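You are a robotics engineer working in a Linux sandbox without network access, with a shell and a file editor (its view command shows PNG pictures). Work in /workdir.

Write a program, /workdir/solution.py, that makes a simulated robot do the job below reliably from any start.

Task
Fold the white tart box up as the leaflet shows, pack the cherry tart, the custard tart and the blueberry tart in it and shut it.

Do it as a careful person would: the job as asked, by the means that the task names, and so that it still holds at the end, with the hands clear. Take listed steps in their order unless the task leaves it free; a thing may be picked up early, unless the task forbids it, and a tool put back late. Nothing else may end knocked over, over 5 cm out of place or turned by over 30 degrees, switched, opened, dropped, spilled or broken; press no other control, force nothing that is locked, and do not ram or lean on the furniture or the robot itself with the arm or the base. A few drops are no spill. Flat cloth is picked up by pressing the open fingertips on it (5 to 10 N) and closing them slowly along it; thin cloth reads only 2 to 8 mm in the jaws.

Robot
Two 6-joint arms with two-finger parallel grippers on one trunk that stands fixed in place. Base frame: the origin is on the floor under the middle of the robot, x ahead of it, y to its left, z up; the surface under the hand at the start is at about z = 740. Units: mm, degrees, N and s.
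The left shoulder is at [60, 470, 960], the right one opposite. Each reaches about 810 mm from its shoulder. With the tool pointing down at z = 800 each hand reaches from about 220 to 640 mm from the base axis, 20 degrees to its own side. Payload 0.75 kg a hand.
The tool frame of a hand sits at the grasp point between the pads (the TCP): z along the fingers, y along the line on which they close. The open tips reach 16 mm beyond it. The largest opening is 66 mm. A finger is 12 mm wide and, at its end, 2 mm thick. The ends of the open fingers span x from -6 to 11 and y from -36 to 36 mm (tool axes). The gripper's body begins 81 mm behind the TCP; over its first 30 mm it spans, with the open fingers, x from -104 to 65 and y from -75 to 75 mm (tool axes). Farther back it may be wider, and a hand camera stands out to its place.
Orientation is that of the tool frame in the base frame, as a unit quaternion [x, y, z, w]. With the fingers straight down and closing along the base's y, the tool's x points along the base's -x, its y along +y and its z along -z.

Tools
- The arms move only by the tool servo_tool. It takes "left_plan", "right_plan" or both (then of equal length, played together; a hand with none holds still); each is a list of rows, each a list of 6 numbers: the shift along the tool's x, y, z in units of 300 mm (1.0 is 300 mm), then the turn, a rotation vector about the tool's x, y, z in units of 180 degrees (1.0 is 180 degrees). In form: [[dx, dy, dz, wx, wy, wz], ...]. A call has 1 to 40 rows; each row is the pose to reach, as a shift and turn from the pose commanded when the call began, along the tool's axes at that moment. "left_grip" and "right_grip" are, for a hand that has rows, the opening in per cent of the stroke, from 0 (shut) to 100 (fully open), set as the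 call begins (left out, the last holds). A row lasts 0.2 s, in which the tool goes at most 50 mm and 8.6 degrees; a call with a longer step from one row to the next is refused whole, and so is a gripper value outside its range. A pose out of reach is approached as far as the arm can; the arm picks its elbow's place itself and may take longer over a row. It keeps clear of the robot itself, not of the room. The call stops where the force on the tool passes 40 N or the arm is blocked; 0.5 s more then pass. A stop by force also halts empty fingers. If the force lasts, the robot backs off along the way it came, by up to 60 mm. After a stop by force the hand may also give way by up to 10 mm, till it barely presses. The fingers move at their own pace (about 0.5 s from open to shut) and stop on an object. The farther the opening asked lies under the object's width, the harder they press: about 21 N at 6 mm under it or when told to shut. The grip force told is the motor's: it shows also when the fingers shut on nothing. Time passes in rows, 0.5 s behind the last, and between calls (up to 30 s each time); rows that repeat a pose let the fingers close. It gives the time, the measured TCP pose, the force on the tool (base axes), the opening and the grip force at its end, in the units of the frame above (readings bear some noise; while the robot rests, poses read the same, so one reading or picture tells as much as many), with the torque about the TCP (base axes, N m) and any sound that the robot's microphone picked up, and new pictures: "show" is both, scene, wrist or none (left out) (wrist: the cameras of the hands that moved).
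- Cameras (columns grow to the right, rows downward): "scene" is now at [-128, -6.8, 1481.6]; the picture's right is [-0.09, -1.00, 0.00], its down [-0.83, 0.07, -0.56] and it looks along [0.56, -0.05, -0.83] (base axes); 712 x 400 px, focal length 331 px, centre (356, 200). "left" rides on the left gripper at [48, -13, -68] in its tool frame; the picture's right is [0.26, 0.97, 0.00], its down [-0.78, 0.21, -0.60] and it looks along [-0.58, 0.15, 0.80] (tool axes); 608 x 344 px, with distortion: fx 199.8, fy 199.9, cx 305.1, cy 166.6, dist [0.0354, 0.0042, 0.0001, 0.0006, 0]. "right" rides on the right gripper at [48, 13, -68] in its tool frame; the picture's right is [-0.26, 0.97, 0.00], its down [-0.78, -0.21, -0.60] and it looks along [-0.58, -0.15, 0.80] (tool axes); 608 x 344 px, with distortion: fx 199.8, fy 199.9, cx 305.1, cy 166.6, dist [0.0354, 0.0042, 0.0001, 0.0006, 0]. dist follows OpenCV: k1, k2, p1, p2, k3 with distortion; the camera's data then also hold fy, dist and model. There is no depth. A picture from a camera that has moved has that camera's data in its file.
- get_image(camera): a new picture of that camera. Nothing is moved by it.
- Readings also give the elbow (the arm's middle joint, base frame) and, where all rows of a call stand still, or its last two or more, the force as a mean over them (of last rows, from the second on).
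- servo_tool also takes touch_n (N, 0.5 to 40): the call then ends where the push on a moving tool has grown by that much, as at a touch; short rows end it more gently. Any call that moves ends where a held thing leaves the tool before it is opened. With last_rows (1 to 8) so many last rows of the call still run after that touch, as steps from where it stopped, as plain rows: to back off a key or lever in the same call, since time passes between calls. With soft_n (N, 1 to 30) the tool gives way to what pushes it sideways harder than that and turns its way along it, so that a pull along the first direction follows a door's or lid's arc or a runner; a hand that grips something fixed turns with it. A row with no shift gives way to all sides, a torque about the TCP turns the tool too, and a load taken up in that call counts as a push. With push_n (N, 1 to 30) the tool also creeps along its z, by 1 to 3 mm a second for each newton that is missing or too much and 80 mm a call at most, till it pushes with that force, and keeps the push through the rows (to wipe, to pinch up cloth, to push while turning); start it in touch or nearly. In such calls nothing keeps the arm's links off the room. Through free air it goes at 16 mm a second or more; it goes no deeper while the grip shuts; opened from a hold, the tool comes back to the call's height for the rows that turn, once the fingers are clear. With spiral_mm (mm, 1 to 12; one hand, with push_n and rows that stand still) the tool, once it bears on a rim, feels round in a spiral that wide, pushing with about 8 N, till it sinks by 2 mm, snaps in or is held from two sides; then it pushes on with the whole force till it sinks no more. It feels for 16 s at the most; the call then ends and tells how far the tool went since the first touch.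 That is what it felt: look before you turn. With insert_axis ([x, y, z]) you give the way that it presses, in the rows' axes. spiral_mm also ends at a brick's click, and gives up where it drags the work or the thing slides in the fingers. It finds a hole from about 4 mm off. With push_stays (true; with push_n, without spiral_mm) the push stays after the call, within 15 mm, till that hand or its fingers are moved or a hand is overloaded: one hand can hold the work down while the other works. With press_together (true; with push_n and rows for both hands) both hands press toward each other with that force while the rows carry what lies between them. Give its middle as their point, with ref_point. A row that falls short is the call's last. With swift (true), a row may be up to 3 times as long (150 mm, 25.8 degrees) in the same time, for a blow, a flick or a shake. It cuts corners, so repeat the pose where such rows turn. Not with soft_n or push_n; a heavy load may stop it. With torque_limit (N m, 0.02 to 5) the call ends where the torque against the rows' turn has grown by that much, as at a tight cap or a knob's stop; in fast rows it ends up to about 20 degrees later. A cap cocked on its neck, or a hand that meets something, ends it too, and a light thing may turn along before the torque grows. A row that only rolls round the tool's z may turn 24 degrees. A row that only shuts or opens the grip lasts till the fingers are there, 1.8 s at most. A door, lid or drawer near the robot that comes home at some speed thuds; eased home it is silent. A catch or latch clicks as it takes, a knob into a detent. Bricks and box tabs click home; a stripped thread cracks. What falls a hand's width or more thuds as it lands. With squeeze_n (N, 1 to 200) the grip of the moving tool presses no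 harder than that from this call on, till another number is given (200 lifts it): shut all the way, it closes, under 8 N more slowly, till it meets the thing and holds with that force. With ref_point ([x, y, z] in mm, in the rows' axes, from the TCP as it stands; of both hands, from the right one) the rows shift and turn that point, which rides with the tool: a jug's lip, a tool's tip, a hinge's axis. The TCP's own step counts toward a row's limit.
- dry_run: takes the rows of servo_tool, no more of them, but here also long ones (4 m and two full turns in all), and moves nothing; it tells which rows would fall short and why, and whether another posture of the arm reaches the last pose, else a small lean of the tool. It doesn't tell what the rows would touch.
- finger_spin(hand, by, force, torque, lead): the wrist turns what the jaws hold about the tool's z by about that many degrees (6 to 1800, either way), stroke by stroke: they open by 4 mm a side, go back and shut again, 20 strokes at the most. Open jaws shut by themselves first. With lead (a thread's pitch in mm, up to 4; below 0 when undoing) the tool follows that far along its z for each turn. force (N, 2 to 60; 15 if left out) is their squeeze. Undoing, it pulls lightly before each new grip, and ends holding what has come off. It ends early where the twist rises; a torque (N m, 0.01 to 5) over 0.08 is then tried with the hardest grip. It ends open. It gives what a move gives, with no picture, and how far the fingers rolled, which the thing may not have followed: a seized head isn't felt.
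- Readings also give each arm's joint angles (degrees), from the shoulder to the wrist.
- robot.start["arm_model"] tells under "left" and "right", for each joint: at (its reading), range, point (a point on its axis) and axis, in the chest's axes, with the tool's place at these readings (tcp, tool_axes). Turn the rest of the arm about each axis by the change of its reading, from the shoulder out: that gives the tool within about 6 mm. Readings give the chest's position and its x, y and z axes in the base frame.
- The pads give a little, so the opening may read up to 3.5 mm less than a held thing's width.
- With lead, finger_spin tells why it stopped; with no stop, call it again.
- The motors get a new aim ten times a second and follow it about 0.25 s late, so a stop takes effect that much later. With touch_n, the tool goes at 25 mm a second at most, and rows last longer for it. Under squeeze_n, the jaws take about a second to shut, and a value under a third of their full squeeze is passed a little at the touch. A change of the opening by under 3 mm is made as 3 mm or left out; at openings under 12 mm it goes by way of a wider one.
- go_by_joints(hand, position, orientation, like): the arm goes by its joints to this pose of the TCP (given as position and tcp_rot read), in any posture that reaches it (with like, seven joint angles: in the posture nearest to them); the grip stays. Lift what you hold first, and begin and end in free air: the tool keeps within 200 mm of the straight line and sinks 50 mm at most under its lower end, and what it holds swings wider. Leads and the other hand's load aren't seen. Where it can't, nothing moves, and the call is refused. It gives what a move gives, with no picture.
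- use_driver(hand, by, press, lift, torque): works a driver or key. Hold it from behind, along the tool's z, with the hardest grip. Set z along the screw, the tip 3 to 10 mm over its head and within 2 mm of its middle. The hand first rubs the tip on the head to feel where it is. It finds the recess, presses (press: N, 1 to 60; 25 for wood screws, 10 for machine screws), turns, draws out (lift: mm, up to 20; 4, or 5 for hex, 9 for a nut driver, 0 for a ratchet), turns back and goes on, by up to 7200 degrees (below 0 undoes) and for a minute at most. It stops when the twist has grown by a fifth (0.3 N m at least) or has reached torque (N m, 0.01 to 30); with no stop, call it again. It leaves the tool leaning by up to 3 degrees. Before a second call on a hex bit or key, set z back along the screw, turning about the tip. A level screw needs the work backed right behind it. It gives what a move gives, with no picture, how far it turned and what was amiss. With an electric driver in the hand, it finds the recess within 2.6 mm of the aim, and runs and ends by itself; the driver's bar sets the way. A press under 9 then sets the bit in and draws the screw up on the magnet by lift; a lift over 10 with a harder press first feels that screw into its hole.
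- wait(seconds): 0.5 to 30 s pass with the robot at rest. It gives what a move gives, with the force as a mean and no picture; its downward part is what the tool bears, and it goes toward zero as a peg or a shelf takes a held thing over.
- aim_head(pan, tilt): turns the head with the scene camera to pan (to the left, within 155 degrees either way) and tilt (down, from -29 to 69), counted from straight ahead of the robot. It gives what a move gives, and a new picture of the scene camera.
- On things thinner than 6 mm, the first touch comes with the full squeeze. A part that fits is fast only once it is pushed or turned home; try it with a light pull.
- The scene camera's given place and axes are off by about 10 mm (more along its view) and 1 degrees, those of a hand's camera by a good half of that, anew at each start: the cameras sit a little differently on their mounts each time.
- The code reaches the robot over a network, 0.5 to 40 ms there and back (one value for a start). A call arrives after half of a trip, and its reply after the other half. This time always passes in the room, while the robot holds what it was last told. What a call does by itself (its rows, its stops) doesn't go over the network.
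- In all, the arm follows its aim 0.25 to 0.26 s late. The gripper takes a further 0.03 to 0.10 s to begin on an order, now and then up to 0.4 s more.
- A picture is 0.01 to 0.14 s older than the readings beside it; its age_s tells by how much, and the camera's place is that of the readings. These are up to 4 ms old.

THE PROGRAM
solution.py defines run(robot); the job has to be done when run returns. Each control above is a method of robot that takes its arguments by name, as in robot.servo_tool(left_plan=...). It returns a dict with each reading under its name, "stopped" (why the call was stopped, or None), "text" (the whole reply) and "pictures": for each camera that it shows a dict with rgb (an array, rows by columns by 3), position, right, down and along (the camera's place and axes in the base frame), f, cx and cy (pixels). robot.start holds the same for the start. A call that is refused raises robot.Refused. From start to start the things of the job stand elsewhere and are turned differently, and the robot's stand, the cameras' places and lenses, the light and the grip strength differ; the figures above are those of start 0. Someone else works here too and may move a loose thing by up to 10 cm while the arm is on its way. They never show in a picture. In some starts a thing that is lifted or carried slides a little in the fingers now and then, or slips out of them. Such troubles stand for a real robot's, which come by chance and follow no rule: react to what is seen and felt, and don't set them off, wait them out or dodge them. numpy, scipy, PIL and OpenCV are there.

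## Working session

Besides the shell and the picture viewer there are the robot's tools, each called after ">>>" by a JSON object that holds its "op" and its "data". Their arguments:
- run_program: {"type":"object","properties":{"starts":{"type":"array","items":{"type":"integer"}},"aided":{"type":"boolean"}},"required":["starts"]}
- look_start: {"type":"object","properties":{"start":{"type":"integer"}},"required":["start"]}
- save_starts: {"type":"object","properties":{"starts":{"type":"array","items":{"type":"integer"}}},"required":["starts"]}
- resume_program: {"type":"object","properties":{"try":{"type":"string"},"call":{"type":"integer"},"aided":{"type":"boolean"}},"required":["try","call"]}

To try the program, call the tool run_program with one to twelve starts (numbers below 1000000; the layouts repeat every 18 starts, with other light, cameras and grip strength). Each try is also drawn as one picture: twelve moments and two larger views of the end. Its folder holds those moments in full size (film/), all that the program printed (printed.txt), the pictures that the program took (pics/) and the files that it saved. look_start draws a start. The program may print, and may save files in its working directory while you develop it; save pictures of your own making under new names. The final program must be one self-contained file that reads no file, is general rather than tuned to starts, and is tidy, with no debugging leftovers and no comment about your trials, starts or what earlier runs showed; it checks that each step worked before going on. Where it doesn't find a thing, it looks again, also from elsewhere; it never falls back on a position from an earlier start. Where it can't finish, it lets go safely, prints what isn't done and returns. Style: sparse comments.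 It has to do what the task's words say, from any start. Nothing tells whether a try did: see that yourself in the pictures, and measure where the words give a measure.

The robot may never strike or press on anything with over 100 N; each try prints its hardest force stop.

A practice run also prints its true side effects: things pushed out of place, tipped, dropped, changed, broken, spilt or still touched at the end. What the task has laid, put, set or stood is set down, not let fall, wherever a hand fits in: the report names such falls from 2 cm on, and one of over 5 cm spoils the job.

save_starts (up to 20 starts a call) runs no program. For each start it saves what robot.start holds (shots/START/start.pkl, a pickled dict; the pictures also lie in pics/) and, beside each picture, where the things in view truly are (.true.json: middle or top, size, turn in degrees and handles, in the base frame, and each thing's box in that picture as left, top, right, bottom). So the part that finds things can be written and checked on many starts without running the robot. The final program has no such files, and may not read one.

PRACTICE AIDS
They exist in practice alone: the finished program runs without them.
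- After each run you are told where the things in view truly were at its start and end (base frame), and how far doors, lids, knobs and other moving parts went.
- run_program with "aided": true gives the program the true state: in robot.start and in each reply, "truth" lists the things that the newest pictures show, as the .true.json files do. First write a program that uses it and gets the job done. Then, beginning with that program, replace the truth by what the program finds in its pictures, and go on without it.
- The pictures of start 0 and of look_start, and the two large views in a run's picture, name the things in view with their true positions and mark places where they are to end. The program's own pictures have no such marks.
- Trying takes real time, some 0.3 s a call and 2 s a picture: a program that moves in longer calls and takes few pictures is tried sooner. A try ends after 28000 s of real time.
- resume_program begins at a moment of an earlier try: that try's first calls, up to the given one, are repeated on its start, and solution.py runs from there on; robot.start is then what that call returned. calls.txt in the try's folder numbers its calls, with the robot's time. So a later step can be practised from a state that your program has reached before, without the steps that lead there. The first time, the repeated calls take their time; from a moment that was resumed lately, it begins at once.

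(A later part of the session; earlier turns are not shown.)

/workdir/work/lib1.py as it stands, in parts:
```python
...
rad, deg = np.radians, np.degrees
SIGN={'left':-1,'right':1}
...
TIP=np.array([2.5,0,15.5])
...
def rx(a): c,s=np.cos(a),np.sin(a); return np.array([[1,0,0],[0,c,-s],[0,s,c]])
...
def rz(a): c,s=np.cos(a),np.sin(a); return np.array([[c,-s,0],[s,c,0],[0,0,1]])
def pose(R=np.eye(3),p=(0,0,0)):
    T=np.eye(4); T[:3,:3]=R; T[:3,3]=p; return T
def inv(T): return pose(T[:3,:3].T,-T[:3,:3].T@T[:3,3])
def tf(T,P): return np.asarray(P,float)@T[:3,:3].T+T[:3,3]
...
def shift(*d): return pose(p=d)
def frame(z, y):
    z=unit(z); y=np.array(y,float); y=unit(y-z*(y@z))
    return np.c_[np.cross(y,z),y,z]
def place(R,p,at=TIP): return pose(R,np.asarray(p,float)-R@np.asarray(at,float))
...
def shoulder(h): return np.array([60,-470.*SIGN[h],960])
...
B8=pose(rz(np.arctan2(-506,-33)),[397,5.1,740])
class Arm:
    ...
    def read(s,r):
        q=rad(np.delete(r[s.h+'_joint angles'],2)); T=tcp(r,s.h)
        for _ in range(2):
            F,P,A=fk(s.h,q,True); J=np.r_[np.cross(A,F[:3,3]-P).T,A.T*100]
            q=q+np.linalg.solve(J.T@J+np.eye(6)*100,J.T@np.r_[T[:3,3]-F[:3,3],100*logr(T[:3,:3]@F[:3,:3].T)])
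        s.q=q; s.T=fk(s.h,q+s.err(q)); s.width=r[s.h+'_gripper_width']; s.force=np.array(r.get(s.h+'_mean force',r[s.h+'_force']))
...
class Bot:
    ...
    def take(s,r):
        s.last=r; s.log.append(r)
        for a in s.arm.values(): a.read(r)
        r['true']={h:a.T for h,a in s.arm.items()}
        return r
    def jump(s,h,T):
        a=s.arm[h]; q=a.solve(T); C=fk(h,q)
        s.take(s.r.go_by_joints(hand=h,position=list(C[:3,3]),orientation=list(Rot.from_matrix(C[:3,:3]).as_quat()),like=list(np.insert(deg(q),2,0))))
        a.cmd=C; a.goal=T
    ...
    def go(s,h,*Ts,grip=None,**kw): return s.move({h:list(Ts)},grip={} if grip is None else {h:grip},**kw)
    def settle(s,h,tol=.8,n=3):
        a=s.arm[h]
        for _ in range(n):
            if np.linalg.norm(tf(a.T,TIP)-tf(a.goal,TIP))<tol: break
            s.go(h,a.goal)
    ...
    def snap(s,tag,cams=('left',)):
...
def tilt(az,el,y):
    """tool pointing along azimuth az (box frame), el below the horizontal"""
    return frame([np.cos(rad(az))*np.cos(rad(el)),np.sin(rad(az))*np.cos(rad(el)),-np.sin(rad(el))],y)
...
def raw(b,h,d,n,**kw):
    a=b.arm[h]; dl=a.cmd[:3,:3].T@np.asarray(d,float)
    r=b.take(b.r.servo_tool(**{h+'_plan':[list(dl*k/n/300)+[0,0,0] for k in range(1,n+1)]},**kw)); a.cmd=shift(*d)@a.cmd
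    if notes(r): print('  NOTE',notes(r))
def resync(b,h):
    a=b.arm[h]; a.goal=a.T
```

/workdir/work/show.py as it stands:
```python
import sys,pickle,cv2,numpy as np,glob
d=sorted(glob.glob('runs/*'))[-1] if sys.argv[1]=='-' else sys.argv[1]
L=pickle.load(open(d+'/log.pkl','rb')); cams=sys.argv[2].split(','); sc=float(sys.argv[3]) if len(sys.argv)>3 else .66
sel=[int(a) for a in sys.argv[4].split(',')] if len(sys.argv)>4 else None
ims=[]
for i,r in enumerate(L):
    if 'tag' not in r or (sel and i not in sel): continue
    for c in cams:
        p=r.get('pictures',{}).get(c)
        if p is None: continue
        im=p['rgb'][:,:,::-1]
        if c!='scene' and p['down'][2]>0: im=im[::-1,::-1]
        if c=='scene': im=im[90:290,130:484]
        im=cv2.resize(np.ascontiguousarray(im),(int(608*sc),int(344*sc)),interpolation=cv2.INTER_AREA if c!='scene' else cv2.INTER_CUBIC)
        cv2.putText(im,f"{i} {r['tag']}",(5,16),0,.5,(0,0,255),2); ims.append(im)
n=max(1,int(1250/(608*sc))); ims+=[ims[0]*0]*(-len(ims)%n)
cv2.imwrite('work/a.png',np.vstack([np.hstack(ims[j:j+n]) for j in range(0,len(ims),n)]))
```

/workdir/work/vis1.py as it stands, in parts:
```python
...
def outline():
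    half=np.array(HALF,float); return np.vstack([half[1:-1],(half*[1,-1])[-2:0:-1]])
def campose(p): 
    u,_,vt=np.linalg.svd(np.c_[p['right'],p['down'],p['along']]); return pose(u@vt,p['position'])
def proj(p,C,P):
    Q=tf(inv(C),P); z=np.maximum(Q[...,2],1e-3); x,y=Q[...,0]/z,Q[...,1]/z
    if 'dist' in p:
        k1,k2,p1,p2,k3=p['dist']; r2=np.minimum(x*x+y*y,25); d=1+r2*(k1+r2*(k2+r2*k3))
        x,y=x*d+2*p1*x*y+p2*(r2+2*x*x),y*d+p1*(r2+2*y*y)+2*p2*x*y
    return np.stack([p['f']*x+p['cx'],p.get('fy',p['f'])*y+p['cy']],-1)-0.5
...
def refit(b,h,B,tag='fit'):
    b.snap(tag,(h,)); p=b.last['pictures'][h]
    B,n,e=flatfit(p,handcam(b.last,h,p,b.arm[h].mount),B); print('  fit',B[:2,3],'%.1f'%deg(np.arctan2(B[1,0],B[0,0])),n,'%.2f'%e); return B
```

View /workdir/work/a.png

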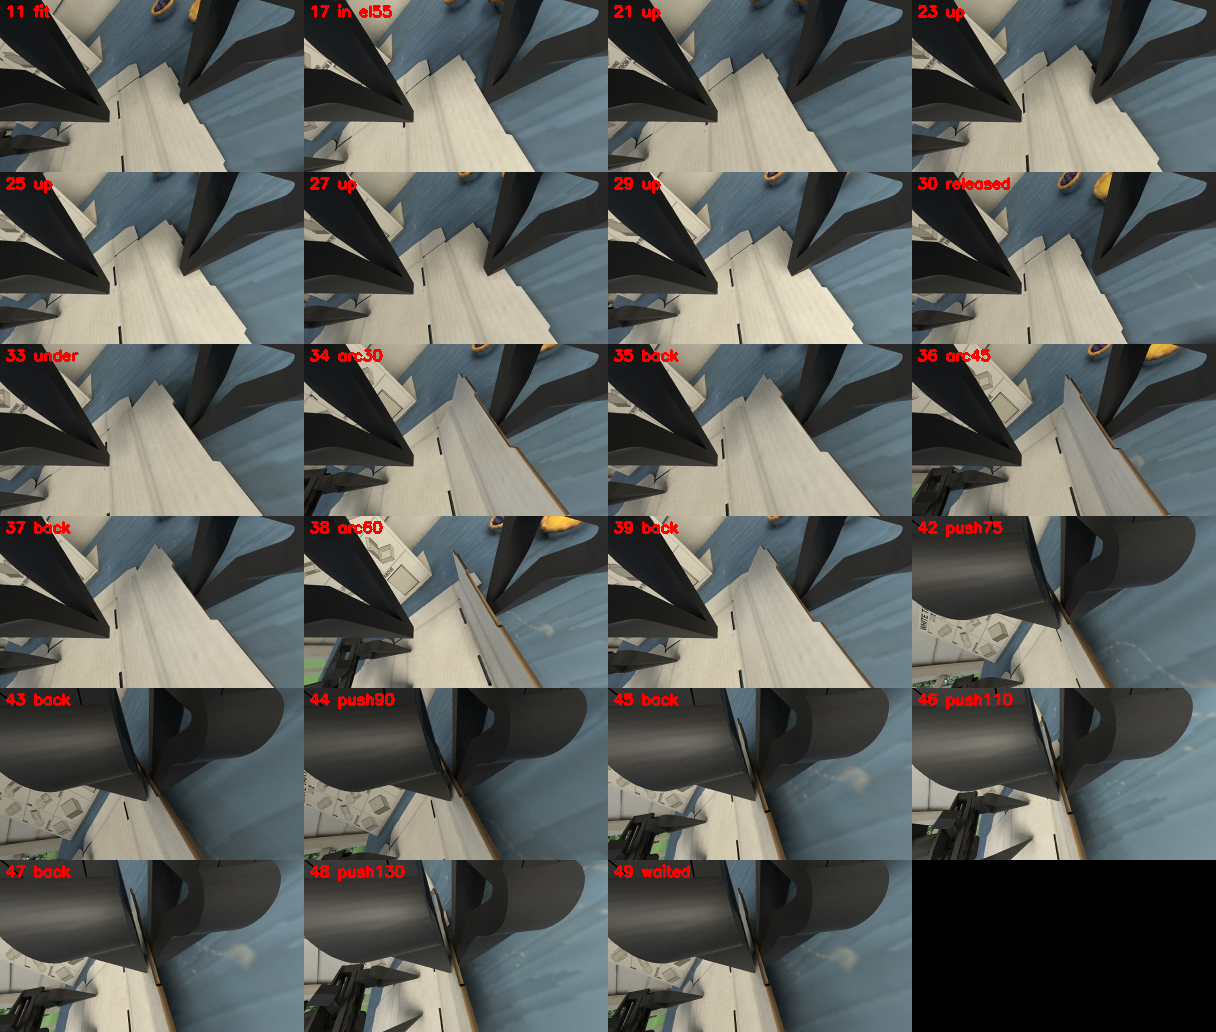

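```bash
cd /workdir; cat > work/e1.py <<'EOF'
def exp(b):
    B=B8; h='right'; a=b.arm[h]; l=b.arm['left']
    D=frame([0,0,-1],[0,1,0])
    b.jump('left',pose(D,[330,330,930])); b.jump(h,pose(D,[330,-250,930]))
    H=B@place(tilt(0,65,[0,-1,0]),[-50,0,3])
    b.go('left',shift(0,0,30)@H,grip=66); b.settle('left')
    b.go('left',shift(0,0,-18)@H,step=6,free=False); print(l.force)
    at=TIP+[0,-33,0]
    def F(x,z,el): return B@place(tilt(180,el,[-1,0,1]),[x,0,z],at)
    def rep(t): print(t,tf(inv(B)@a.T,TIP+[0,-a.width/2,0]),a.force,a.width)
    el=55; pre=22
    b.go(h,F(204,35,el)); b.settle(h)
    B=refit(b,h,B)
    b.go(h,F(204,8,el),step=5); b.settle(h)
    for z in (4,2,1,0,-1,-2):
        b.go(h,F(204,z,el),free=False)
        if tf(inv(B)@a.T,at)[2]<1.2: break
    rep('low'); X=B[:3,0]
    b.go(h,shift(*(-X*(pre+4)+[0,0,-1.5]))@a.goal,step=3,free=False); rep('in'); b.snap('in el%d'%el,(h,))
    raw(b,h,np.array([0,0,24]),6); rep('up'); b.snap('up',(h,))
    resync(b,h); b.go(h,shift(*(X*25+[0,0,0]))@a.goal); b.snap('released',(h,))
    b.go(h,F(215,4,el)); b.go(h,F(215,1.5,el)); b.go(h,F(175,1.5,el),step=4); rep('under'); b.snap('under',(h,))
    def A(th,R,el): return F(89+R*np.cos(rad(th)),1.5+R*np.sin(rad(th)),el)
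    for th in (15,30,45,60):
        b.go(h,*[A(t,90,el) for t in np.arange(5,th+1,5)],step=8); rep('arc'); b.snap('arc%d'%th,(h,))
        b.go(h,*[A(t,90,el) for t in np.arange(th,4,-5)],A(1,90,el),A(1,125,el),step=8); rep('back'); b.snap('back',(h,))
        b.go(h,A(0,125,el),A(0,90,el),step=8)
    b.go(h,A(1,135,el)); b.go(h,F(230,10,el),grip=0)
    def P(th,R=45): return B@place(tilt(180,45,[-1,0,1]),[89+R*np.cos(rad(th))+2*np.sin(rad(th)),0,1.5+R*np.sin(rad(th))])
    b.go(h,P(3,130),P(3,90),P(30,90),P(50,90),P(50,70))
    for th in (80,100,120):
        b.go(h,*[P(t,55 if t<85 else 45) for t in np.arange(50,th+1,5)],step=8); print(tf(inv(B)@a.T,TIP),a.force); b.snap('push%d'%th,(h,'scene'))
        b.go(h,*[P(t,55) for t in np.arange(th,49,-10)],P(20,80),P(5,100),step=8); print(tf(inv(B)@a.T,TIP),a.force); b.snap('back',(h,'scene'))
        b.go(h,P(20,80))
    b.go(h,P(5,100),P(5,140))
    b.snap('end',(h,'scene'));b.r.wait(seconds=20); b.snap('waited',(h,'scene'))
EOF
cat work/lib1.py work/vis1.py work/e1.py > solution.py
```

```text
(no output)
```

>>> {"op": "run_program", "data": {"starts": [8], "aided": true}}

```text
start 8: the program ran to its end; ended at 116 s after 80 calls; force stops 0; side effects: tart box is still touched; picture: runs/014_start8/film.png
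truly, at the start (base frame, mm): white tart box middle [397.0, 5.0, 741.0], turned -4.0 degrees; cherry tart middle [278.0, -252.0, 751.0], turned 103.0 degrees; white tart box inside top [397.0, 6.0, 743.0], turned -4.0 degrees; custard tart middle [487.0, -296.0, 751.0], turned 114.0 degrees; blueberry tart middle [589.0, -265.0, 751.0], turned 117.0 degrees; white tart box left side middle [286.0, 12.0, 741.0], turned to -0.0 degrees (shut 90.0, open 0.0); white tart box left back ear middle [294.0, 127.0, 741.0], turned to 0.0 degrees (shut 90.0, open 0.0); white tart box left front ear middle [279.0, -103.0, 741.0], turned to -0.0 degrees (shut 90.0, open 0.0); white tart box back wall middle [404.0, 120.0, 741.0], turned to -0.0 degrees (shut 90.0, open 0.0); white tart box inner wall middle [385.0, -170.0, 741.0], turned to -0.0 degrees (shut 90.0, open 0.0); white tart box front wall middle [389.0, -111.0, 741.0], turned to -0.0 degrees (shut 90.0, open 0.0); white tart box wall top middle [387.0, -141.0, 741.0], turned to -0.0 degrees (shut 90.0, open 0.0); white tart box left lid wing middle [312.0, 240.0, 741.0], turned to 0.0 degrees (shut 90.0, open 0.0); white tart box right side middle [507.0, -3.0, 741.0], turned to -0.0 degrees (shut 90.0, open 0.0); white tart box lid middle [411.0, 230.0, 741.0], turned to 0.0 degrees (shut 90.0, open 0.0); white tart box right back ear middle [514.0, 112.0, 741.0], turned to 0.0 degrees (shut 90.0, open 0.0)
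truly, at the end (base frame, mm): white tart box middle [408.0, -3.0, 741.0], turned -2.0 degrees; cherry tart middle [278.0, -252.0, 751.0], turned 103.0 degrees; white tart box inside top [408.0, -1.0, 743.0], turned -2.0 degrees; custard tart middle [487.0, -296.0, 751.0], turned 114.0 degrees; blueberry tart middle [589.0, -265.0, 751.0], turned 117.0 degrees; white tart box back wall middle [411.0, 113.0, 741.0], turned to 0.0 degrees (shut 90.0, open 0.0); white tart box inner wall middle [404.0, -137.0, 815.0], turned to 1.3 degrees (shut 90.0, open 0.0); white tart box wall top middle [404.0, -123.0, 789.0], turned to 1.3 degrees (shut 90.0, open 0.0); white tart box right back ear middle [522.0, 109.0, 742.0], turned to 0.0 degrees (shut 90.0, open 0.0); white tart box right side middle [518.0, -6.0, 742.0], turned to 0.0 degrees (shut 90.0, open 0.0); white tart box left back ear middle [301.0, 115.0, 742.0], turned to 0.0 degrees (shut 90.0, open 0.0); white tart box left side middle [297.0, 0.0, 742.0], turned to 0.0 degrees (shut 90.0, open 0.0); white tart box front wall middle [405.0, -107.0, 764.0], turned to 57.4 degrees (shut 90.0, open 0.0); white tart box left front ear middle [294.0, -115.0, 742.0], turned to 0.0 degrees (shut 90.0, open 0.0); white tart box lid middle [414.0, 223.0, 742.0], turned to -0.0 degrees (shut 90.0, open 0.0); white tart box right front ear middle [515.0, -121.0, 742.0], turned to 0.0 degrees (shut 90.0, open 0.0)
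truly, parts that move: white tart box left side turns from 90 (shut) to 0 (open) degrees: -0 at the start, -0 to -0 on the way, 0 at the end; white tart box left back ear turns from 90 (shut) to 0 (open) degrees: 0 at the start, 0 to 0 on the way, 0 at the end; white tart box left front ear turns from 90 (shut) to 0 (open) degrees: -0 at the start, -0 to -0 on the way, 0 at the end; white tart box back wall turns from 90 (shut) to 0 (open) degrees: -0 at the start, -0 to -0 on the way, 0 at the end; white tart box inner wall turns from 90 (shut) to 0 (open) degrees: -0 at the start, -0.3 to 6.7 on the way, 1.3 at the end; white tart box front wall turns from 90 (shut) to 0 (open) degrees: -0 at the start, -0 to 114.6 on the way, 57.4 at the end; white tart box wall top turns from 90 (shut) to 0 (open) degrees: -0 at the start, -0.6 to 7.8 on the way, 1.3 at the end; white tart box left lid wing turns from 90 (shut) to 0 (open) degrees: 0 at the start, 0 to 0 on the way, 0 at the end
[-6.4  6.7 19.9]
# 11 fit [401.0, -2.0, 741.0] -3.0 0 
  fit [404.3  -1.4] -93.4 96 0.23
low [202.4   1.9   0.6] [-0.2  0.1  1. ] 66.0
in [196.7  12.8  -0.4] [ -7.3 -16.6  14.1] 66.0
# 20 in el55 [405.0, 0.0, 741.0] -2.0 0 
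up [182.7  -2.9   8.9] [-1.3  0.4 -1.4] 66.0
# 21 up [405.0, 0.0, 741.0] -2.0 0 fw=0.7 iw=1.3 wt=1.3
# 22 released [405.0, 0.0, 741.0] -2.0 0 fw=0.7 iw=1.3 wt=1.3
under [182.    5.4  -0.2] [-3.  -5.5  3.9] 66.0
# 25 under [406.0, -1.0, 741.0] -2.0 0 fw=6.5 iw=3.0 wt=3.5
arc [175.9  -1.6  22.9] [ 2.1 -1.4 -3.8] 66.0
# 26 arc15 [406.0, -1.0, 741.0] -2.0 0 fw=14.9 iw=6.7 wt=7.7
back [212.5   0.7   5.2] [ 2.6  1.  -2.7] 66.0
# 27 back [406.0, -1.0, 741.0] -2.0 0 fw=0.8 iw=1.3 wt=1.3
arc [165.2  -4.9  45. ] [ 0.7  0.8 -3.9] 66.0
# 29 arc30 [406.0, -1.0, 741.0] -2.0 0 fw=27.6 iw=6.7 wt=7.8
back [212.9   1.7   5.4] [ 2.5  1.4 -2.3] 66.0
# 30 back [406.0, -1.0, 741.0] -2.0 0 fw=10.0 iw=1.4 wt=1.3
arc [151.2  -3.4  63.9] [ 1.4  0.  -3.2] 66.0
# 32 arc45 [407.0, -1.0, 741.0] -2.0 0 fw=41.6 iw=6.2 wt=7.2
back [214.7   1.7   4. ] [ 2.2  0.8 -1.5] 66.0
# 33 back [407.0, -2.0, 741.0] -2.0 0 fw=17.0 iw=1.4 wt=1.3
arc [133.9  -1.7  78. ] [-2.5 -2.1 -1.5] 66.0
# 35 arc60 [407.0, -2.0, 741.0] -2.0 0 fw=56.8 iw=4.8 wt=5.8
back [214.8  -1.5   3.8] [ 1.3  0.7 -3. ] 66.0
# 36 back [407.0, -2.0, 741.0] -2.0 0 fw=25.0 iw=1.4 wt=1.4
[102.3   3.3  54.8] [-1.9 -3.7  2.5]
# 41 push80 [407.0, -2.0, 741.0] -2.0 0 fw=78.3 iw=1.4 wt=2.2
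[189.5  -0.3  10.1] [0.2 0.6 0.4]
# 42 back [407.0, -2.0, 741.0] -2.0 0 fw=36.7 iw=1.4 wt=1.4
[82.5  1.3 47.4] [-0.7 -3.2  0.9]
# 44 push100 [407.0, -2.0, 741.0] -2.0 0 fw=99.6 iw=1.4 wt=1.4
[189.3   0.2   9.4] [0.2 0.6 1.6]
# 45 back [407.0, -3.0, 741.0] -2.0 0 fw=48.5 iw=1.4 wt=1.4
[72.9  3.3 39.1] [-2.3 -4.   2. ]
# 47 push120 [407.0, -3.0, 741.0] -2.0 0 fw=114.6 iw=1.4 wt=1.4
[188.   -0.3  10.5] [0.3 0.3 0.9]
# 48 back [408.0, -3.0, 741.0] -2.0 0 fw=57.4 iw=1.3 wt=1.3
# 50 end [408.0, -3.0, 741.0] -2.0 0 fw=57.4 iw=1.3 wt=1.3
# 50 waited [408.0, -3.0, 741.0] -2.0 0 fw=57.4 iw=1.3 wt=1.3
```

```bash
cd /workdir
cat > work/map.py <<'EOF'
import pickle,json,glob,sys,numpy as np,cv2
exec(open('work/lib1.py').read()); exec(open('work/vis1.py').read())
S=.28; ims=[]
xs=np.arange(1000,-50,-1/S); ys=np.arange(800,-650,-1/S)
G=np.stack([*np.meshgrid(xs,ys,indexing='ij'),np.full((len(xs),len(ys)),740.)],-1)
px=lambda p:(int((800-p[1])*S),int((1000-p[0])*S))
for k in map(int,sys.argv[1:]):
    st=pickle.load(open(f'shots/{k}/start.pkl','rb')); p=st['pictures']['scene']
    u=proj(p,campose(p),G).astype(np.float32)
    im=cv2.remap(p['rgb'][:,:,::-1],u[...,0],u[...,1],cv2.INTER_LINEAR)
    T={t['name']:t for f in glob.glob(f'shots/{k}/pics/*.true.json') for t in (lambda j:j if isinstance(j,list) else j.get('things'))(json.load(open(f)))}
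    c=np.array(T['white tart box']['centre']); f=np.array(T['white tart box front wall']['centre'])-c
    B=pose(rz(np.arctan2(f[1],f[0])),c); o=tf(B,np.c_[outline(),np.zeros(len(outline()))])
    cv2.polylines(im,[np.array([px(q) for q in o])],True,(0,0,255),1)
    for h in SIGN: cv2.circle(im,px(shoulder(h)),int(600*S),(0,255,0),1); cv2.circle(im,px(shoulder(h)),int(730*S),(0,255,255),1)
    cv2.line(im,px((185,605)),px((185,-605)),(255,255,255),1); cv2.putText(im,str(k),(5,20),0,.7,(0,0,255),2)
    ims.append(im)
ims+=[ims[0]*0]*(-len(ims)%3)
cv2.imwrite('work/a.png',np.vstack([np.hstack(ims[j:j+3]) for j in range(0,len(ims),3)]))
EOF
python3 work/map.py 0 5 7 9 11 15 16 17 6 3 13 14
```

```text
Traceback (most recent call last):
  File "/workdir/work/map.py", line 12, in <module>
    c=np.array(T['white tart box']['centre']); f=np.array(T['white tart box front wall']['centre'])-c
                                                          ~^^^^^^^^^^^^^^^^^^^^^^^^^^^^^
KeyError: 'white tart box front wall'
```

View /workdir/work/a.png

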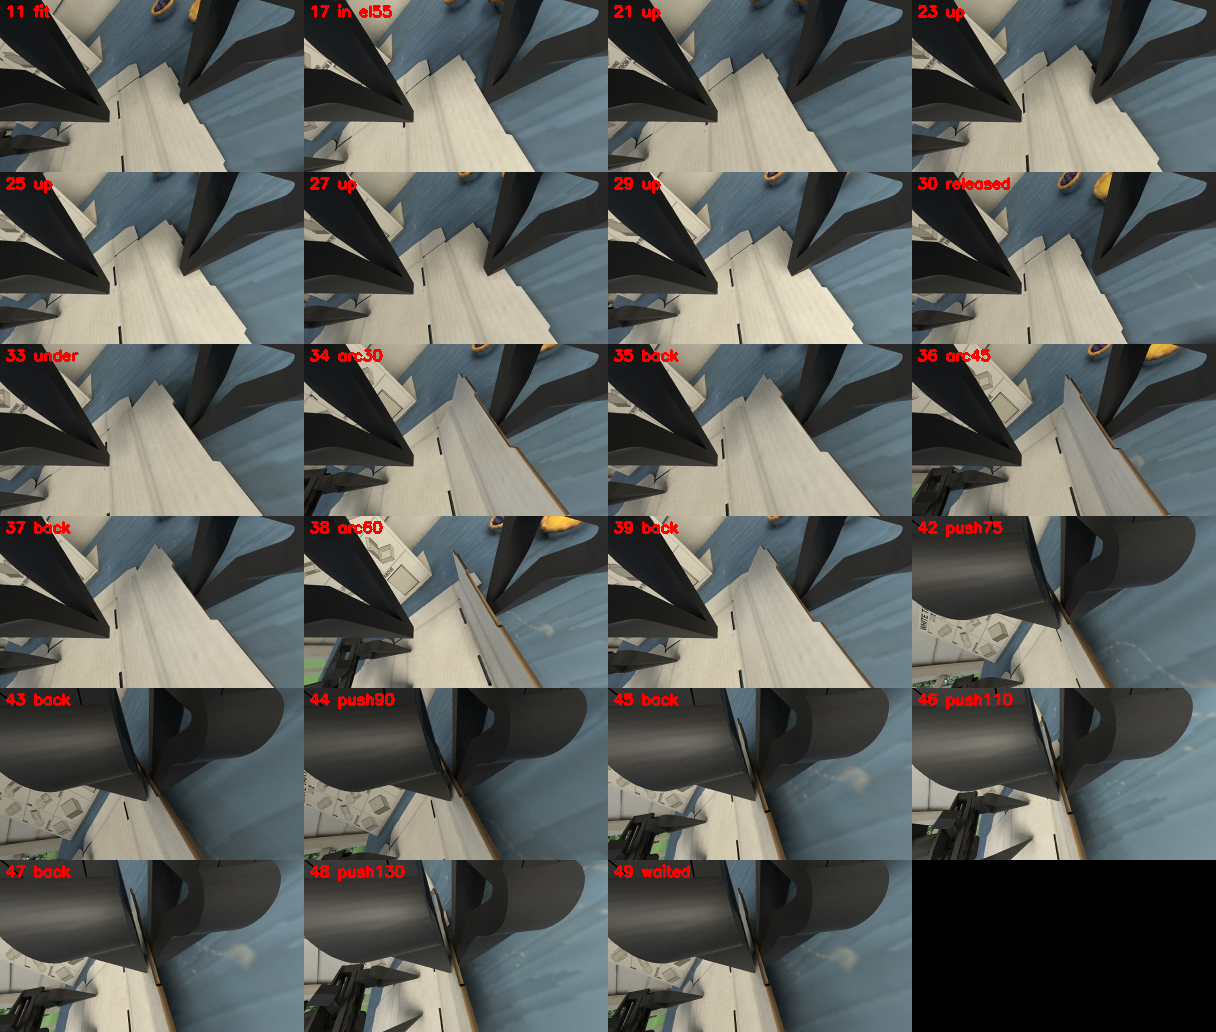

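```bash
cd /workdir; cat >> work/lib1.py <<'EOF'
LAY={0:(405,266,-23),1:(388,39,-96),2:(395,27,-72),3:(462,34,-107),4:(437,5,-99),5:(316,259,-57),6:(398,47,-78),7:(409,273,-46),8:(397,5,-94),9:(331,216,-38),10:(427,34,-89),11:(302,188,-26),12:(417,-8,-92),13:(418,60,-65),14:(446,53,-118),15:(419,229,-46),16:(363,350,-20),17:(316,114,-61)}
EOF
python3 - <<'EOF'
s=open('work/map.py').read()
s=s.replace("""c=np.array(T['white tart box']['centre']); f=np.array(T['white tart box front wall']['centre'])-c
    B=pose(rz(np.arctan2(f[1],f[0])),c);""","""L=LAY[k%18]
    for n,t in T.items():
        if n.endswith('tart'): cv2.circle(im,px(t['centre']),int(27*S),(255,0,255),1)
    B=pose(rz(rad(L[2])),[L[0],L[1],740]);""")
open('work/map.py','w').write(s)
EOF
python3 work/map.py 0 5 7 9 11 15 16 17 6 3 13 14 && echo ok
```

```text
ok
```

View /workdir/work/a.png

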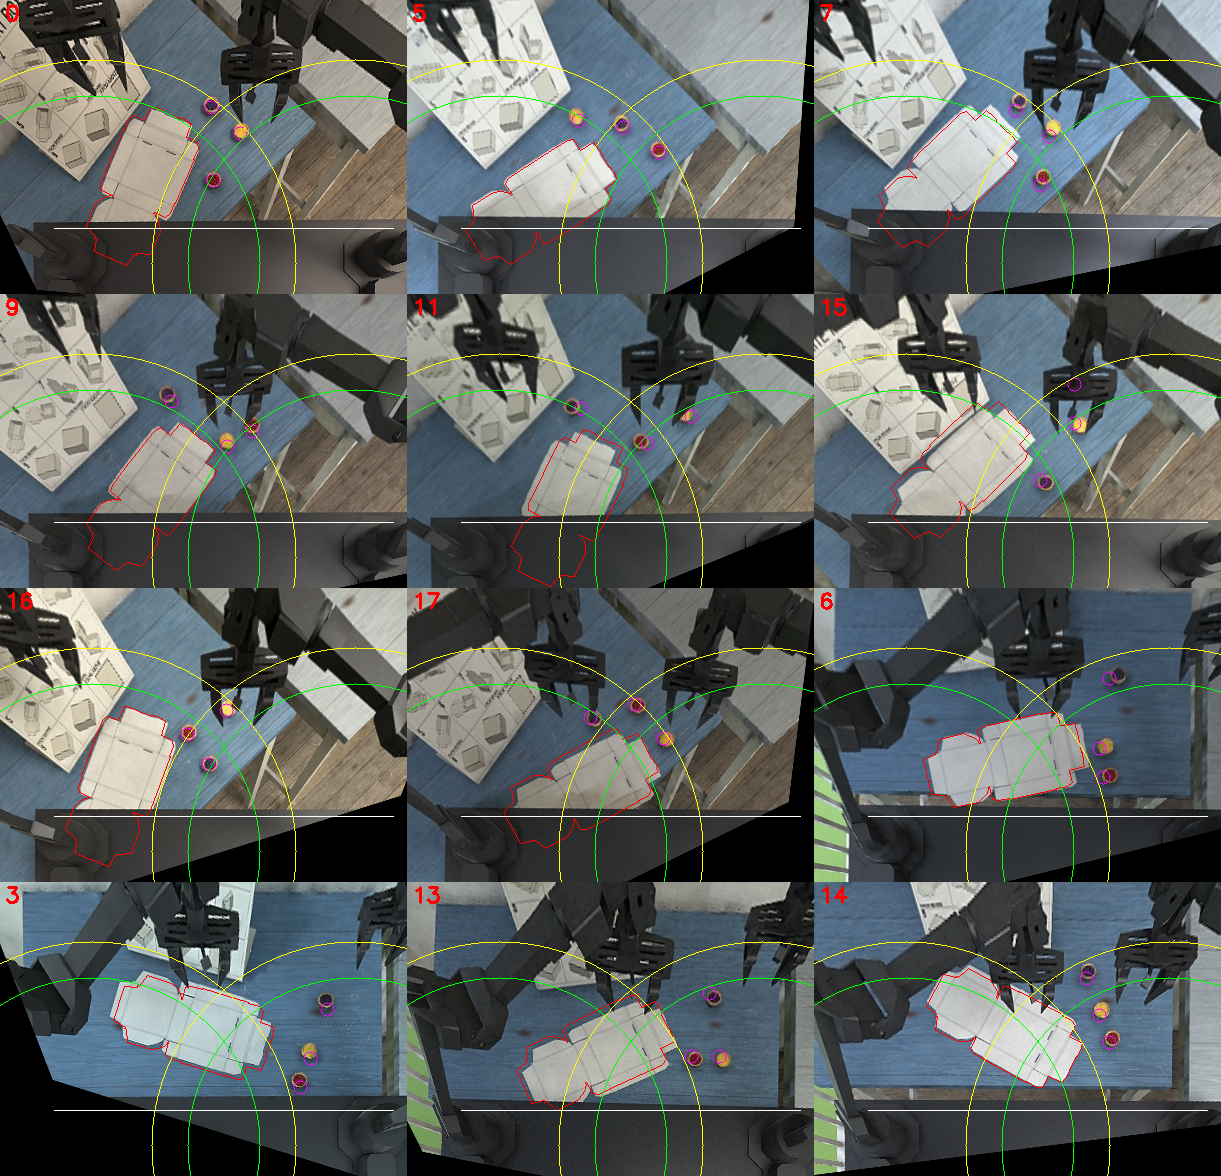

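```bash
cd /workdir; python3 - <<'EOF'
s=open('work/lib1.py').read()
s=s.replace("        r['true']={h:a.T for h,a in s.arm.items()}\n","        r['true']={h:a.T for h,a in s.arm.items()}; r['cmd']={h:getattr(a,'cmd',None) for h,a in s.arm.items()}; r['q']={h:a.q for h,a in s.arm.items()}\n")
s=s.replace("r=b.take(b.r.servo_tool(**{h+'_plan':[list(dl*k/n/300)+[0,0,0] for k in range(1,n+1)]},**kw)); a.cmd=shift(*d)@a.cmd","a.cmd=shift(*d)@a.cmd; r=b.take(b.r.servo_tool(**{h+'_plan':[list(dl*k/n/300)+[0,0,0] for k in range(1,n+1)]},**kw))")
s=s.replace("        s.take(s.r.go_by_joints(","        a.cmd=C; s.take(s.r.go_by_joints(")
open('work/lib1.py','w').write(s)
EOF
cat > work/e1.py <<'EOF'
def exp(b):
    B=B8; h='left'; a=b.arm[h]; o=b.arm['right']
    D=frame([0,0,-1],[0,1,0])
    b.jump('left',pose(D,[330,200,930])); b.jump('right',pose(D,[330,-250,930]))
    # near side (Y<0); tool y along +Y so the inner finger is +y
    def G(phi,w,z=3,Yi=-77): return B@place(rx(rad(-phi))@frame([0,0,-1],[0,1,0]),[-20,Yi,z],TIP+[0,w/2,0])
    def rep(t): print(t,tf(inv(B)@a.T,TIP+[0,a.width/2,0]),tf(inv(B)@a.T,TIP-[0,a.width/2,0]),a.force,a.width,b.last[h+'_finger_force'])
    b.go(h,G(-2.6,66,40),grip=66); b.settle(h); B=refit(b,h,B)
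    b.go(h,G(-2.6,66,7),step=8); b.settle(h); rep('above')
    b.go(h,G(-2.6,66,-11),step=4,free=False); rep('press'); b.snap('press',(h,))
    dn=shift(0,0,-14)
    b.go(h,dn@G(-2.6,60),grip=0,squeeze_n=6,hold=5,free=False); rep('squeeze'); b.snap('squeeze',(h,))
    for phi in (1,5,10,20,30,40):
        b.go(h,dn@G(phi,59),astep=2,free=False); rep('phi'); b.snap('phi%d'%phi,(h,))
    b.go(h,dn@G(40,66),grip=66,hold=2,free=False); rep('open')
    b.go(h,G(40,66,40),G(0,66,60)); b.snap('rest',(h,))
    # hold with left, push with right
    B=refit(b,h,B)
    H=B@place(tilt(0,60,[0,-1,0]),[-45,30,3])
    b.go(h,shift(0,0,30)@H); b.settle(h); b.go(h,shift(0,0,-12)@H,step=6,free=False); print(a.force)
    h='right'; a=o
    def P(th,R,el): return B@place(tilt(110,el,[.3,-1,-1]),[55,-84-R*np.cos(rad(th))-2*np.sin(rad(th)),1.5+R*np.sin(rad(th))-2*np.cos(rad(th))],TIP)
    b.go(h,shift(0,0,70)@P(8,62,65),grip=0); B=refit(b,h,B)
    b.go(h,P(8,62,65)); b.settle(h)
    b.go(h,*[P(t,42,65) for t in range(10,91,10)],step=8); b.snap('90',(h,'left'))
    for th in (130,150,165,180):
        b.go(h,*[P(t,42,65) for t in range(90,th+1,5)],step=8,free=th<160); print(tf(inv(B)@a.T,TIP),a.force); b.snap('push%d'%th,(h,'left'))
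        if th==180:
            b.go(h,shift(0,0,-12)@a.goal,free=False); print(tf(inv(B)@a.T,TIP),a.force); b.snap('flat',(h,'left'))
        b.go(h,*[P(t,42,65) for t in range(th,49,-10)],step=8); b.snap('back',(h,'left'))
    b.snap('end',('scene',))
EOF
cat work/lib1.py work/vis1.py work/e1.py > solution.py
```

```text
(no output)
```

>>> {"op": "run_program", "data": {"starts": [8], "aided": true}}

```text
start 8: the program ran to its end; ended at 69 s after 67 calls; force stops 0; side effects: none; picture: runs/015_start8/film.png
truly, at the start (base frame, mm): white tart box middle [397.0, 5.0, 741.0], turned -4.0 degrees; cherry tart middle [278.0, -252.0, 751.0], turned 103.0 degrees; white tart box inside top [397.0, 6.0, 743.0], turned -4.0 degrees; custard tart middle [487.0, -296.0, 751.0], turned 114.0 degrees; blueberry tart middle [589.0, -265.0, 751.0], turned 117.0 degrees; white tart box left side middle [286.0, 12.0, 741.0], turned to -0.0 degrees (shut 90.0, open 0.0); white tart box left back ear middle [294.0, 127.0, 741.0], turned to 0.0 degrees (shut 90.0, open 0.0); white tart box left front ear middle [279.0, -103.0, 741.0], turned to -0.0 degrees (shut 90.0, open 0.0); white tart box back wall middle [404.0, 120.0, 741.0], turned to -0.0 degrees (shut 90.0, open 0.0); white tart box inner wall middle [385.0, -170.0, 741.0], turned to -0.0 degrees (shut 90.0, open 0.0); white tart box front wall middle [389.0, -111.0, 741.0], turned to -0.0 degrees (shut 90.0, open 0.0); white tart box wall top middle [387.0, -141.0, 741.0], turned to -0.0 degrees (shut 90.0, open 0.0); white tart box left lid wing middle [312.0, 240.0, 741.0], turned to 0.0 degrees (shut 90.0, open 0.0); white tart box right side middle [507.0, -3.0, 741.0],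 turned to -0.0 degrees (shut 90.0, open 0.0); white tart box lid middle [411.0, 230.0, 741.0], turned to 0.0 degrees (shut 90.0, open 0.0); white tart box right back ear middle [514.0, 112.0, 741.0], turned to 0.0 degrees (shut 90.0, open 0.0)
truly, at the end (base frame, mm): white tart box middle [396.0, -4.0, 742.0], turned -3.0 degrees; cherry tart middle [278.0, -252.0, 751.0], turned 103.0 degrees; white tart box inside top [397.0, -2.0, 743.0], turned -3.0 degrees; custard tart middle [487.0, -296.0, 751.0], turned 114.0 degrees; blueberry tart middle [589.0, -265.0, 751.0], turned 117.0 degrees; white tart box left side middle [286.0, 2.0, 742.0], turned to 0.1 degrees (shut 90.0, open 0.0); white tart box left front ear middle [279.0, -112.0, 742.0], turned to 0.0 degrees (shut 90.0, open 0.0); white tart box back wall middle [403.0, 111.0, 742.0], turned to -0.0 degrees (shut 90.0, open 0.0); white tart box front wall middle [390.0, -120.0, 742.0], turned to 0.1 degrees (shut 90.0, open 0.0); white tart box left back ear middle [293.0, 117.0, 742.0], turned to 0.1 degrees (shut 90.0, open 0.0); white tart box right side middle [507.0, -11.0, 742.0], turned to 0.0 degrees (shut 90.0, open 0.0); white tart box wall top middle [388.0, -149.0, 742.0], turned to -0.0 degrees (shut 90.0, open 0.0); white tart box right back ear middle [513.0, 104.0, 742.0], turned to 0.0 degrees (shut 90.0, open 0.0); white tart box inner wall middle [386.0, -179.0, 742.0], turned to 0.0 degrees (shut 90.0, open 0.0); white tart box lid middle [410.0, 222.0, 741.0], turned to 0.0 degrees (shut 90.0, open 0.0); white tart box right front ear middle [500.0, -125.0, 742.0], turned to 0.1 degrees (shut 90.0, open 0.0)
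truly, parts that move: white tart box left side turns from 90 (shut) to 0 (open) degrees: -0 at the start, -0 to 7.6 on the way, 0.1 at the end; white tart box left back ear turns from 90 (shut) to 0 (open) degrees: 0 at the start, 0 to 0.1 on the way, 0.1 at the end; white tart box left front ear turns from 90 (shut) to 0 (open) degrees: -0 at the start, -0 to -0 on the way, 0 at the end; white tart box back wall turns from 90 (shut) to 0 (open) degrees: -0 at the start, -0 to -0 on the way, -0 at the end; white tart box inner wall turns from 90 (shut) to 0 (open) degrees: -0 at the start, -0 to -0 on the way, 0 at the end; white tart box front wall turns from 90 (shut) to 0 (open) degrees: -0 at the start, -0 to 0.1 on the way, 0.1 at the end; white tart box wall top turns from 90 (shut) to 0 (open) degrees: -0 at the start, -0 to -0 on the way, -0 at the end; white tart box left lid wing turns from 90 (shut) to 0 (open) degrees: 0 at the start, 0 to 0 on the way, 0 at the end
.0, 0.0, 741.0] -3.0 0 
phi [ -20.1 -100.4    4.4] [ -20.1 -100.4    4.4] [-2.5  3.5  0.6] 0.0 9.4
# 17 phi30 [388.0, 1.0, 742.0] -3.0 0 
phi [-20.7 -98.9   8.5] [-20.7 -98.9   8.5] [-4.3  4.8  1.4] 0.0 9.9
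# 18 phi40 [388.0, 1.0, 742.0] -3.0 0 
open [-14.7 -80.9   2.2] [ -15.4 -130.7   43.8] [-0.9 -0.1  6.9] 64.8 0.1
# 20 rest [397.0, -5.0, 742.0] -3.0 0 
# 20 fit [397.0, -5.0, 742.0] -3.0 0 
  fit [396.6  -4.5] -93.4 95 0.27
  NOTE ['left hand out of reach, approached as far as the arm can: row 22 (row 22: joint 6 at its end (1 is at the shoulder); short by 8.0 mm and 8.0 degrees)']
STOPPED None
  NOTE ['left hand out of reach, approached as far as the arm can: row 1 (row 1: joint 6 at its end (1 is at the shoulder); short by 6.0 mm and 3.0 degrees)']
STOPPED None
[-2.3  2.7  1.3]
# 23 fit [397.0, -5.0, 742.0] -3.0 0 
  fit [398.7   5.4] -91.8 56 0.22
  NOTE ["right hand out of reach, approached as far as the arm can: row 2 (row 2: the arm would meet the robot's body; short by 12.0 mm and 0.0 degrees)"]
STOPPED None
  NOTE ["right hand out of reach, approached as far as the arm can: row 1 (row 1: the arm would meet the robot's body; short by 10.0 mm and 1.0 degrees)"]
STOPPED None
# 25 90 [397.0, -5.0, 742.0] -3.0 0 
[ 48.4 -56.1  36.8] [-1.1 -2.9  1.6]
# 26 push130 [397.0, -5.0, 742.0] -3.0 0 
  NOTE ["right hand out of reach, approached as far as the arm can: row 8 (row 8: the arm would meet the robot's body; short by 5.0 mm and 0.0 degrees)"]
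STOPPED None
# 27 back [397.0, -5.0, 742.0] -3.0 0 
[ 52.8 -49.8  29.6] [-1.1 -2.4  1.5]
# 28 push150 [397.0, -5.0, 742.0] -3.0 0 
  NOTE ["right hand out of reach, approached as far as the arm can: row 10 (row 10: the arm would meet the robot's body; short by 8.0 mm and 1.0 degrees)"]
STOPPED None
# 29 back [397.0, -5.0, 742.0] -3.0 0 
[ 53.  -41.4  18.8] [-1.  -1.9  1.4]
# 30 push165 [397.0, -5.0, 742.0] -3.0 0 
  NOTE ["right hand out of reach, approached as far as the arm can: row 12 (row 12: the arm would meet the robot's body; short by 10.0 mm and 0.0 degrees)"]
STOPPED None
# 31 back [397.0, -5.0, 742.0] -3.0 0 
[ 54.1 -41.4   5.2] [-0.9 -2.1  1.5]
# 32 push180 [397.0, -5.0, 742.0] -3.0 0 
[ 50.9 -38.2   2.5] [-4.9 -6.4 14.5]
# 33 flat [399.0, -2.0, 741.0] -3.0 0 
  NOTE ["right hand out of reach, approached as far as the arm can: row 14 (row 14: the arm would meet the robot's body; short by 7.0 mm and 1.0 degrees)"]
STOPPED None
# 34 back [396.0, -4.0, 742.0] -3.0 0 
# 34 end [396.0, -4.0, 742.0] -3.0 0
```

```bash
cd /workdir; head -22 runs/015_start8/printed.txt;  python3 work/show.py - left 0.66 4,8,9,10,11,12,13,14,15
```

```text
# 6 fit [397.0, 5.0, 741.0] -4.0 0 
  fit [395.8   2.2] -93.9 95 0.33
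above [-21.6 -77.1   5.7] [ -21.9 -143.     2.7] [ 0.5 -0.7  0.1] 66.0 0.1
press [-20.7 -76.9   0.4] [ -22.9 -142.8   -2.4] [-7.9 17.9 25.9] 66.0 0.1
# 11 press [397.0, 3.0, 741.0] -4.0 0 
squeeze [-15.5 -78.2   0.4] [ -16.2 -133.6   -2.5] [-6.9 13.1 21. ] 55.5 8.4
# 12 squeeze [399.0, -1.0, 741.0] -3.0 0 
phi [-13.5 -78.1   0.6] [ -13.8 -131.8    0.9] [-5.   7.5 16.2] 53.7 4.3
# 13 phi1 [400.0, -2.0, 741.0] -2.0 0 ls=3.5
phi [-13.6 -77.9   0.7] [ -13.8 -131.5    4.7] [-3.6  6.2 13.8] 53.7 4.5
# 14 phi5 [400.0, -2.0, 741.0] -2.0 0 ls=7.6
phi [-14.  -80.2   1. ] [ -14.2 -119.8    7.5] [ 0.7 -0.1  7.4] 40.2 0.1
# 15 phi10 [399.0, -2.0, 741.0] -2.0 0 
phi [-18.4 -91.3   1.4] [ -18.4 -107.2    6.9] [-0.7  2.1  3.7] 16.8 0.0
# 16 phi20 [391.0, 0.0, 741.0] -3.0 0 
phi [ -20.1 -100.4    4.4] [ -20.1 -100.4    4.4] [-2.5  3.5  0.6] 0.0 9.4
# 17 phi30 [388.0, 1.0, 742.0] -3.0 0 
phi [-20.7 -98.9   8.5] [-20.7 -98.9   8.5] [-4.3  4.8  1.4] 0.0 9.9
# 18 phi40 [388.0, 1.0, 742.0] -3.0 0 
open [-14.7 -80.9   2.2] [ -15.4 -130.7   43.8] [-0.9 -0.1  6.9] 64.8 0.1
# 20 rest [397.0, -5.0, 742.0] -3.0 0 
# 20 fit [397.0, -5.0, 742.0] -3.0 0 
```

View /workdir/work/a.png

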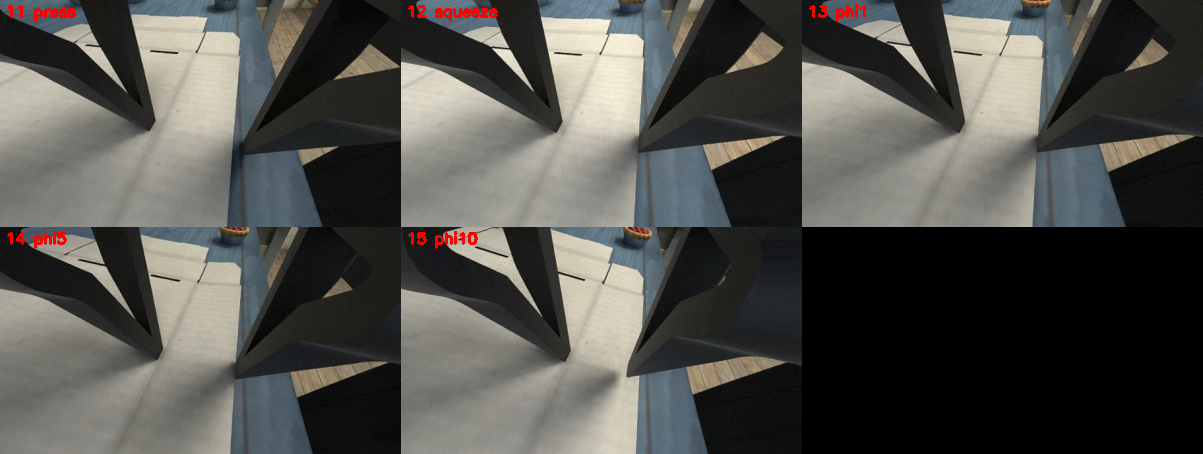

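```bash
cd /workdir; cat > work/zoom.py <<'EOF'
import sys,pickle,cv2,numpy as np,glob
d=sorted(glob.glob('runs/*'))[-1] if sys.argv[1]=='-' else sys.argv[1]
L=pickle.load(open(d+'/log.pkl','rb')); c=sys.argv[2]; x0,y0,x1,y1=map(int,sys.argv[3].split(',')); sc=float(sys.argv[4])
ims=[cv2.resize(L[int(i)]['pictures'][c]['rgb'][y0:y1,x0:x1,::-1],None,fx=sc,fy=sc,interpolation=cv2.INTER_CUBIC) for i in sys.argv[5].split(',')]
n=max(1,int(1250/ims[0].shape[1])); ims+=[ims[0]*0]*(-len(ims)%n)
cv2.imwrite('work/a.png',np.vstack([np.hstack(ims[j:j+n]) for j in range(0,len(ims),n)]))
EOF
python3 work/zoom.py - left 205,150,405,270 3 11,12,13,14
```

```text
(no output)
```

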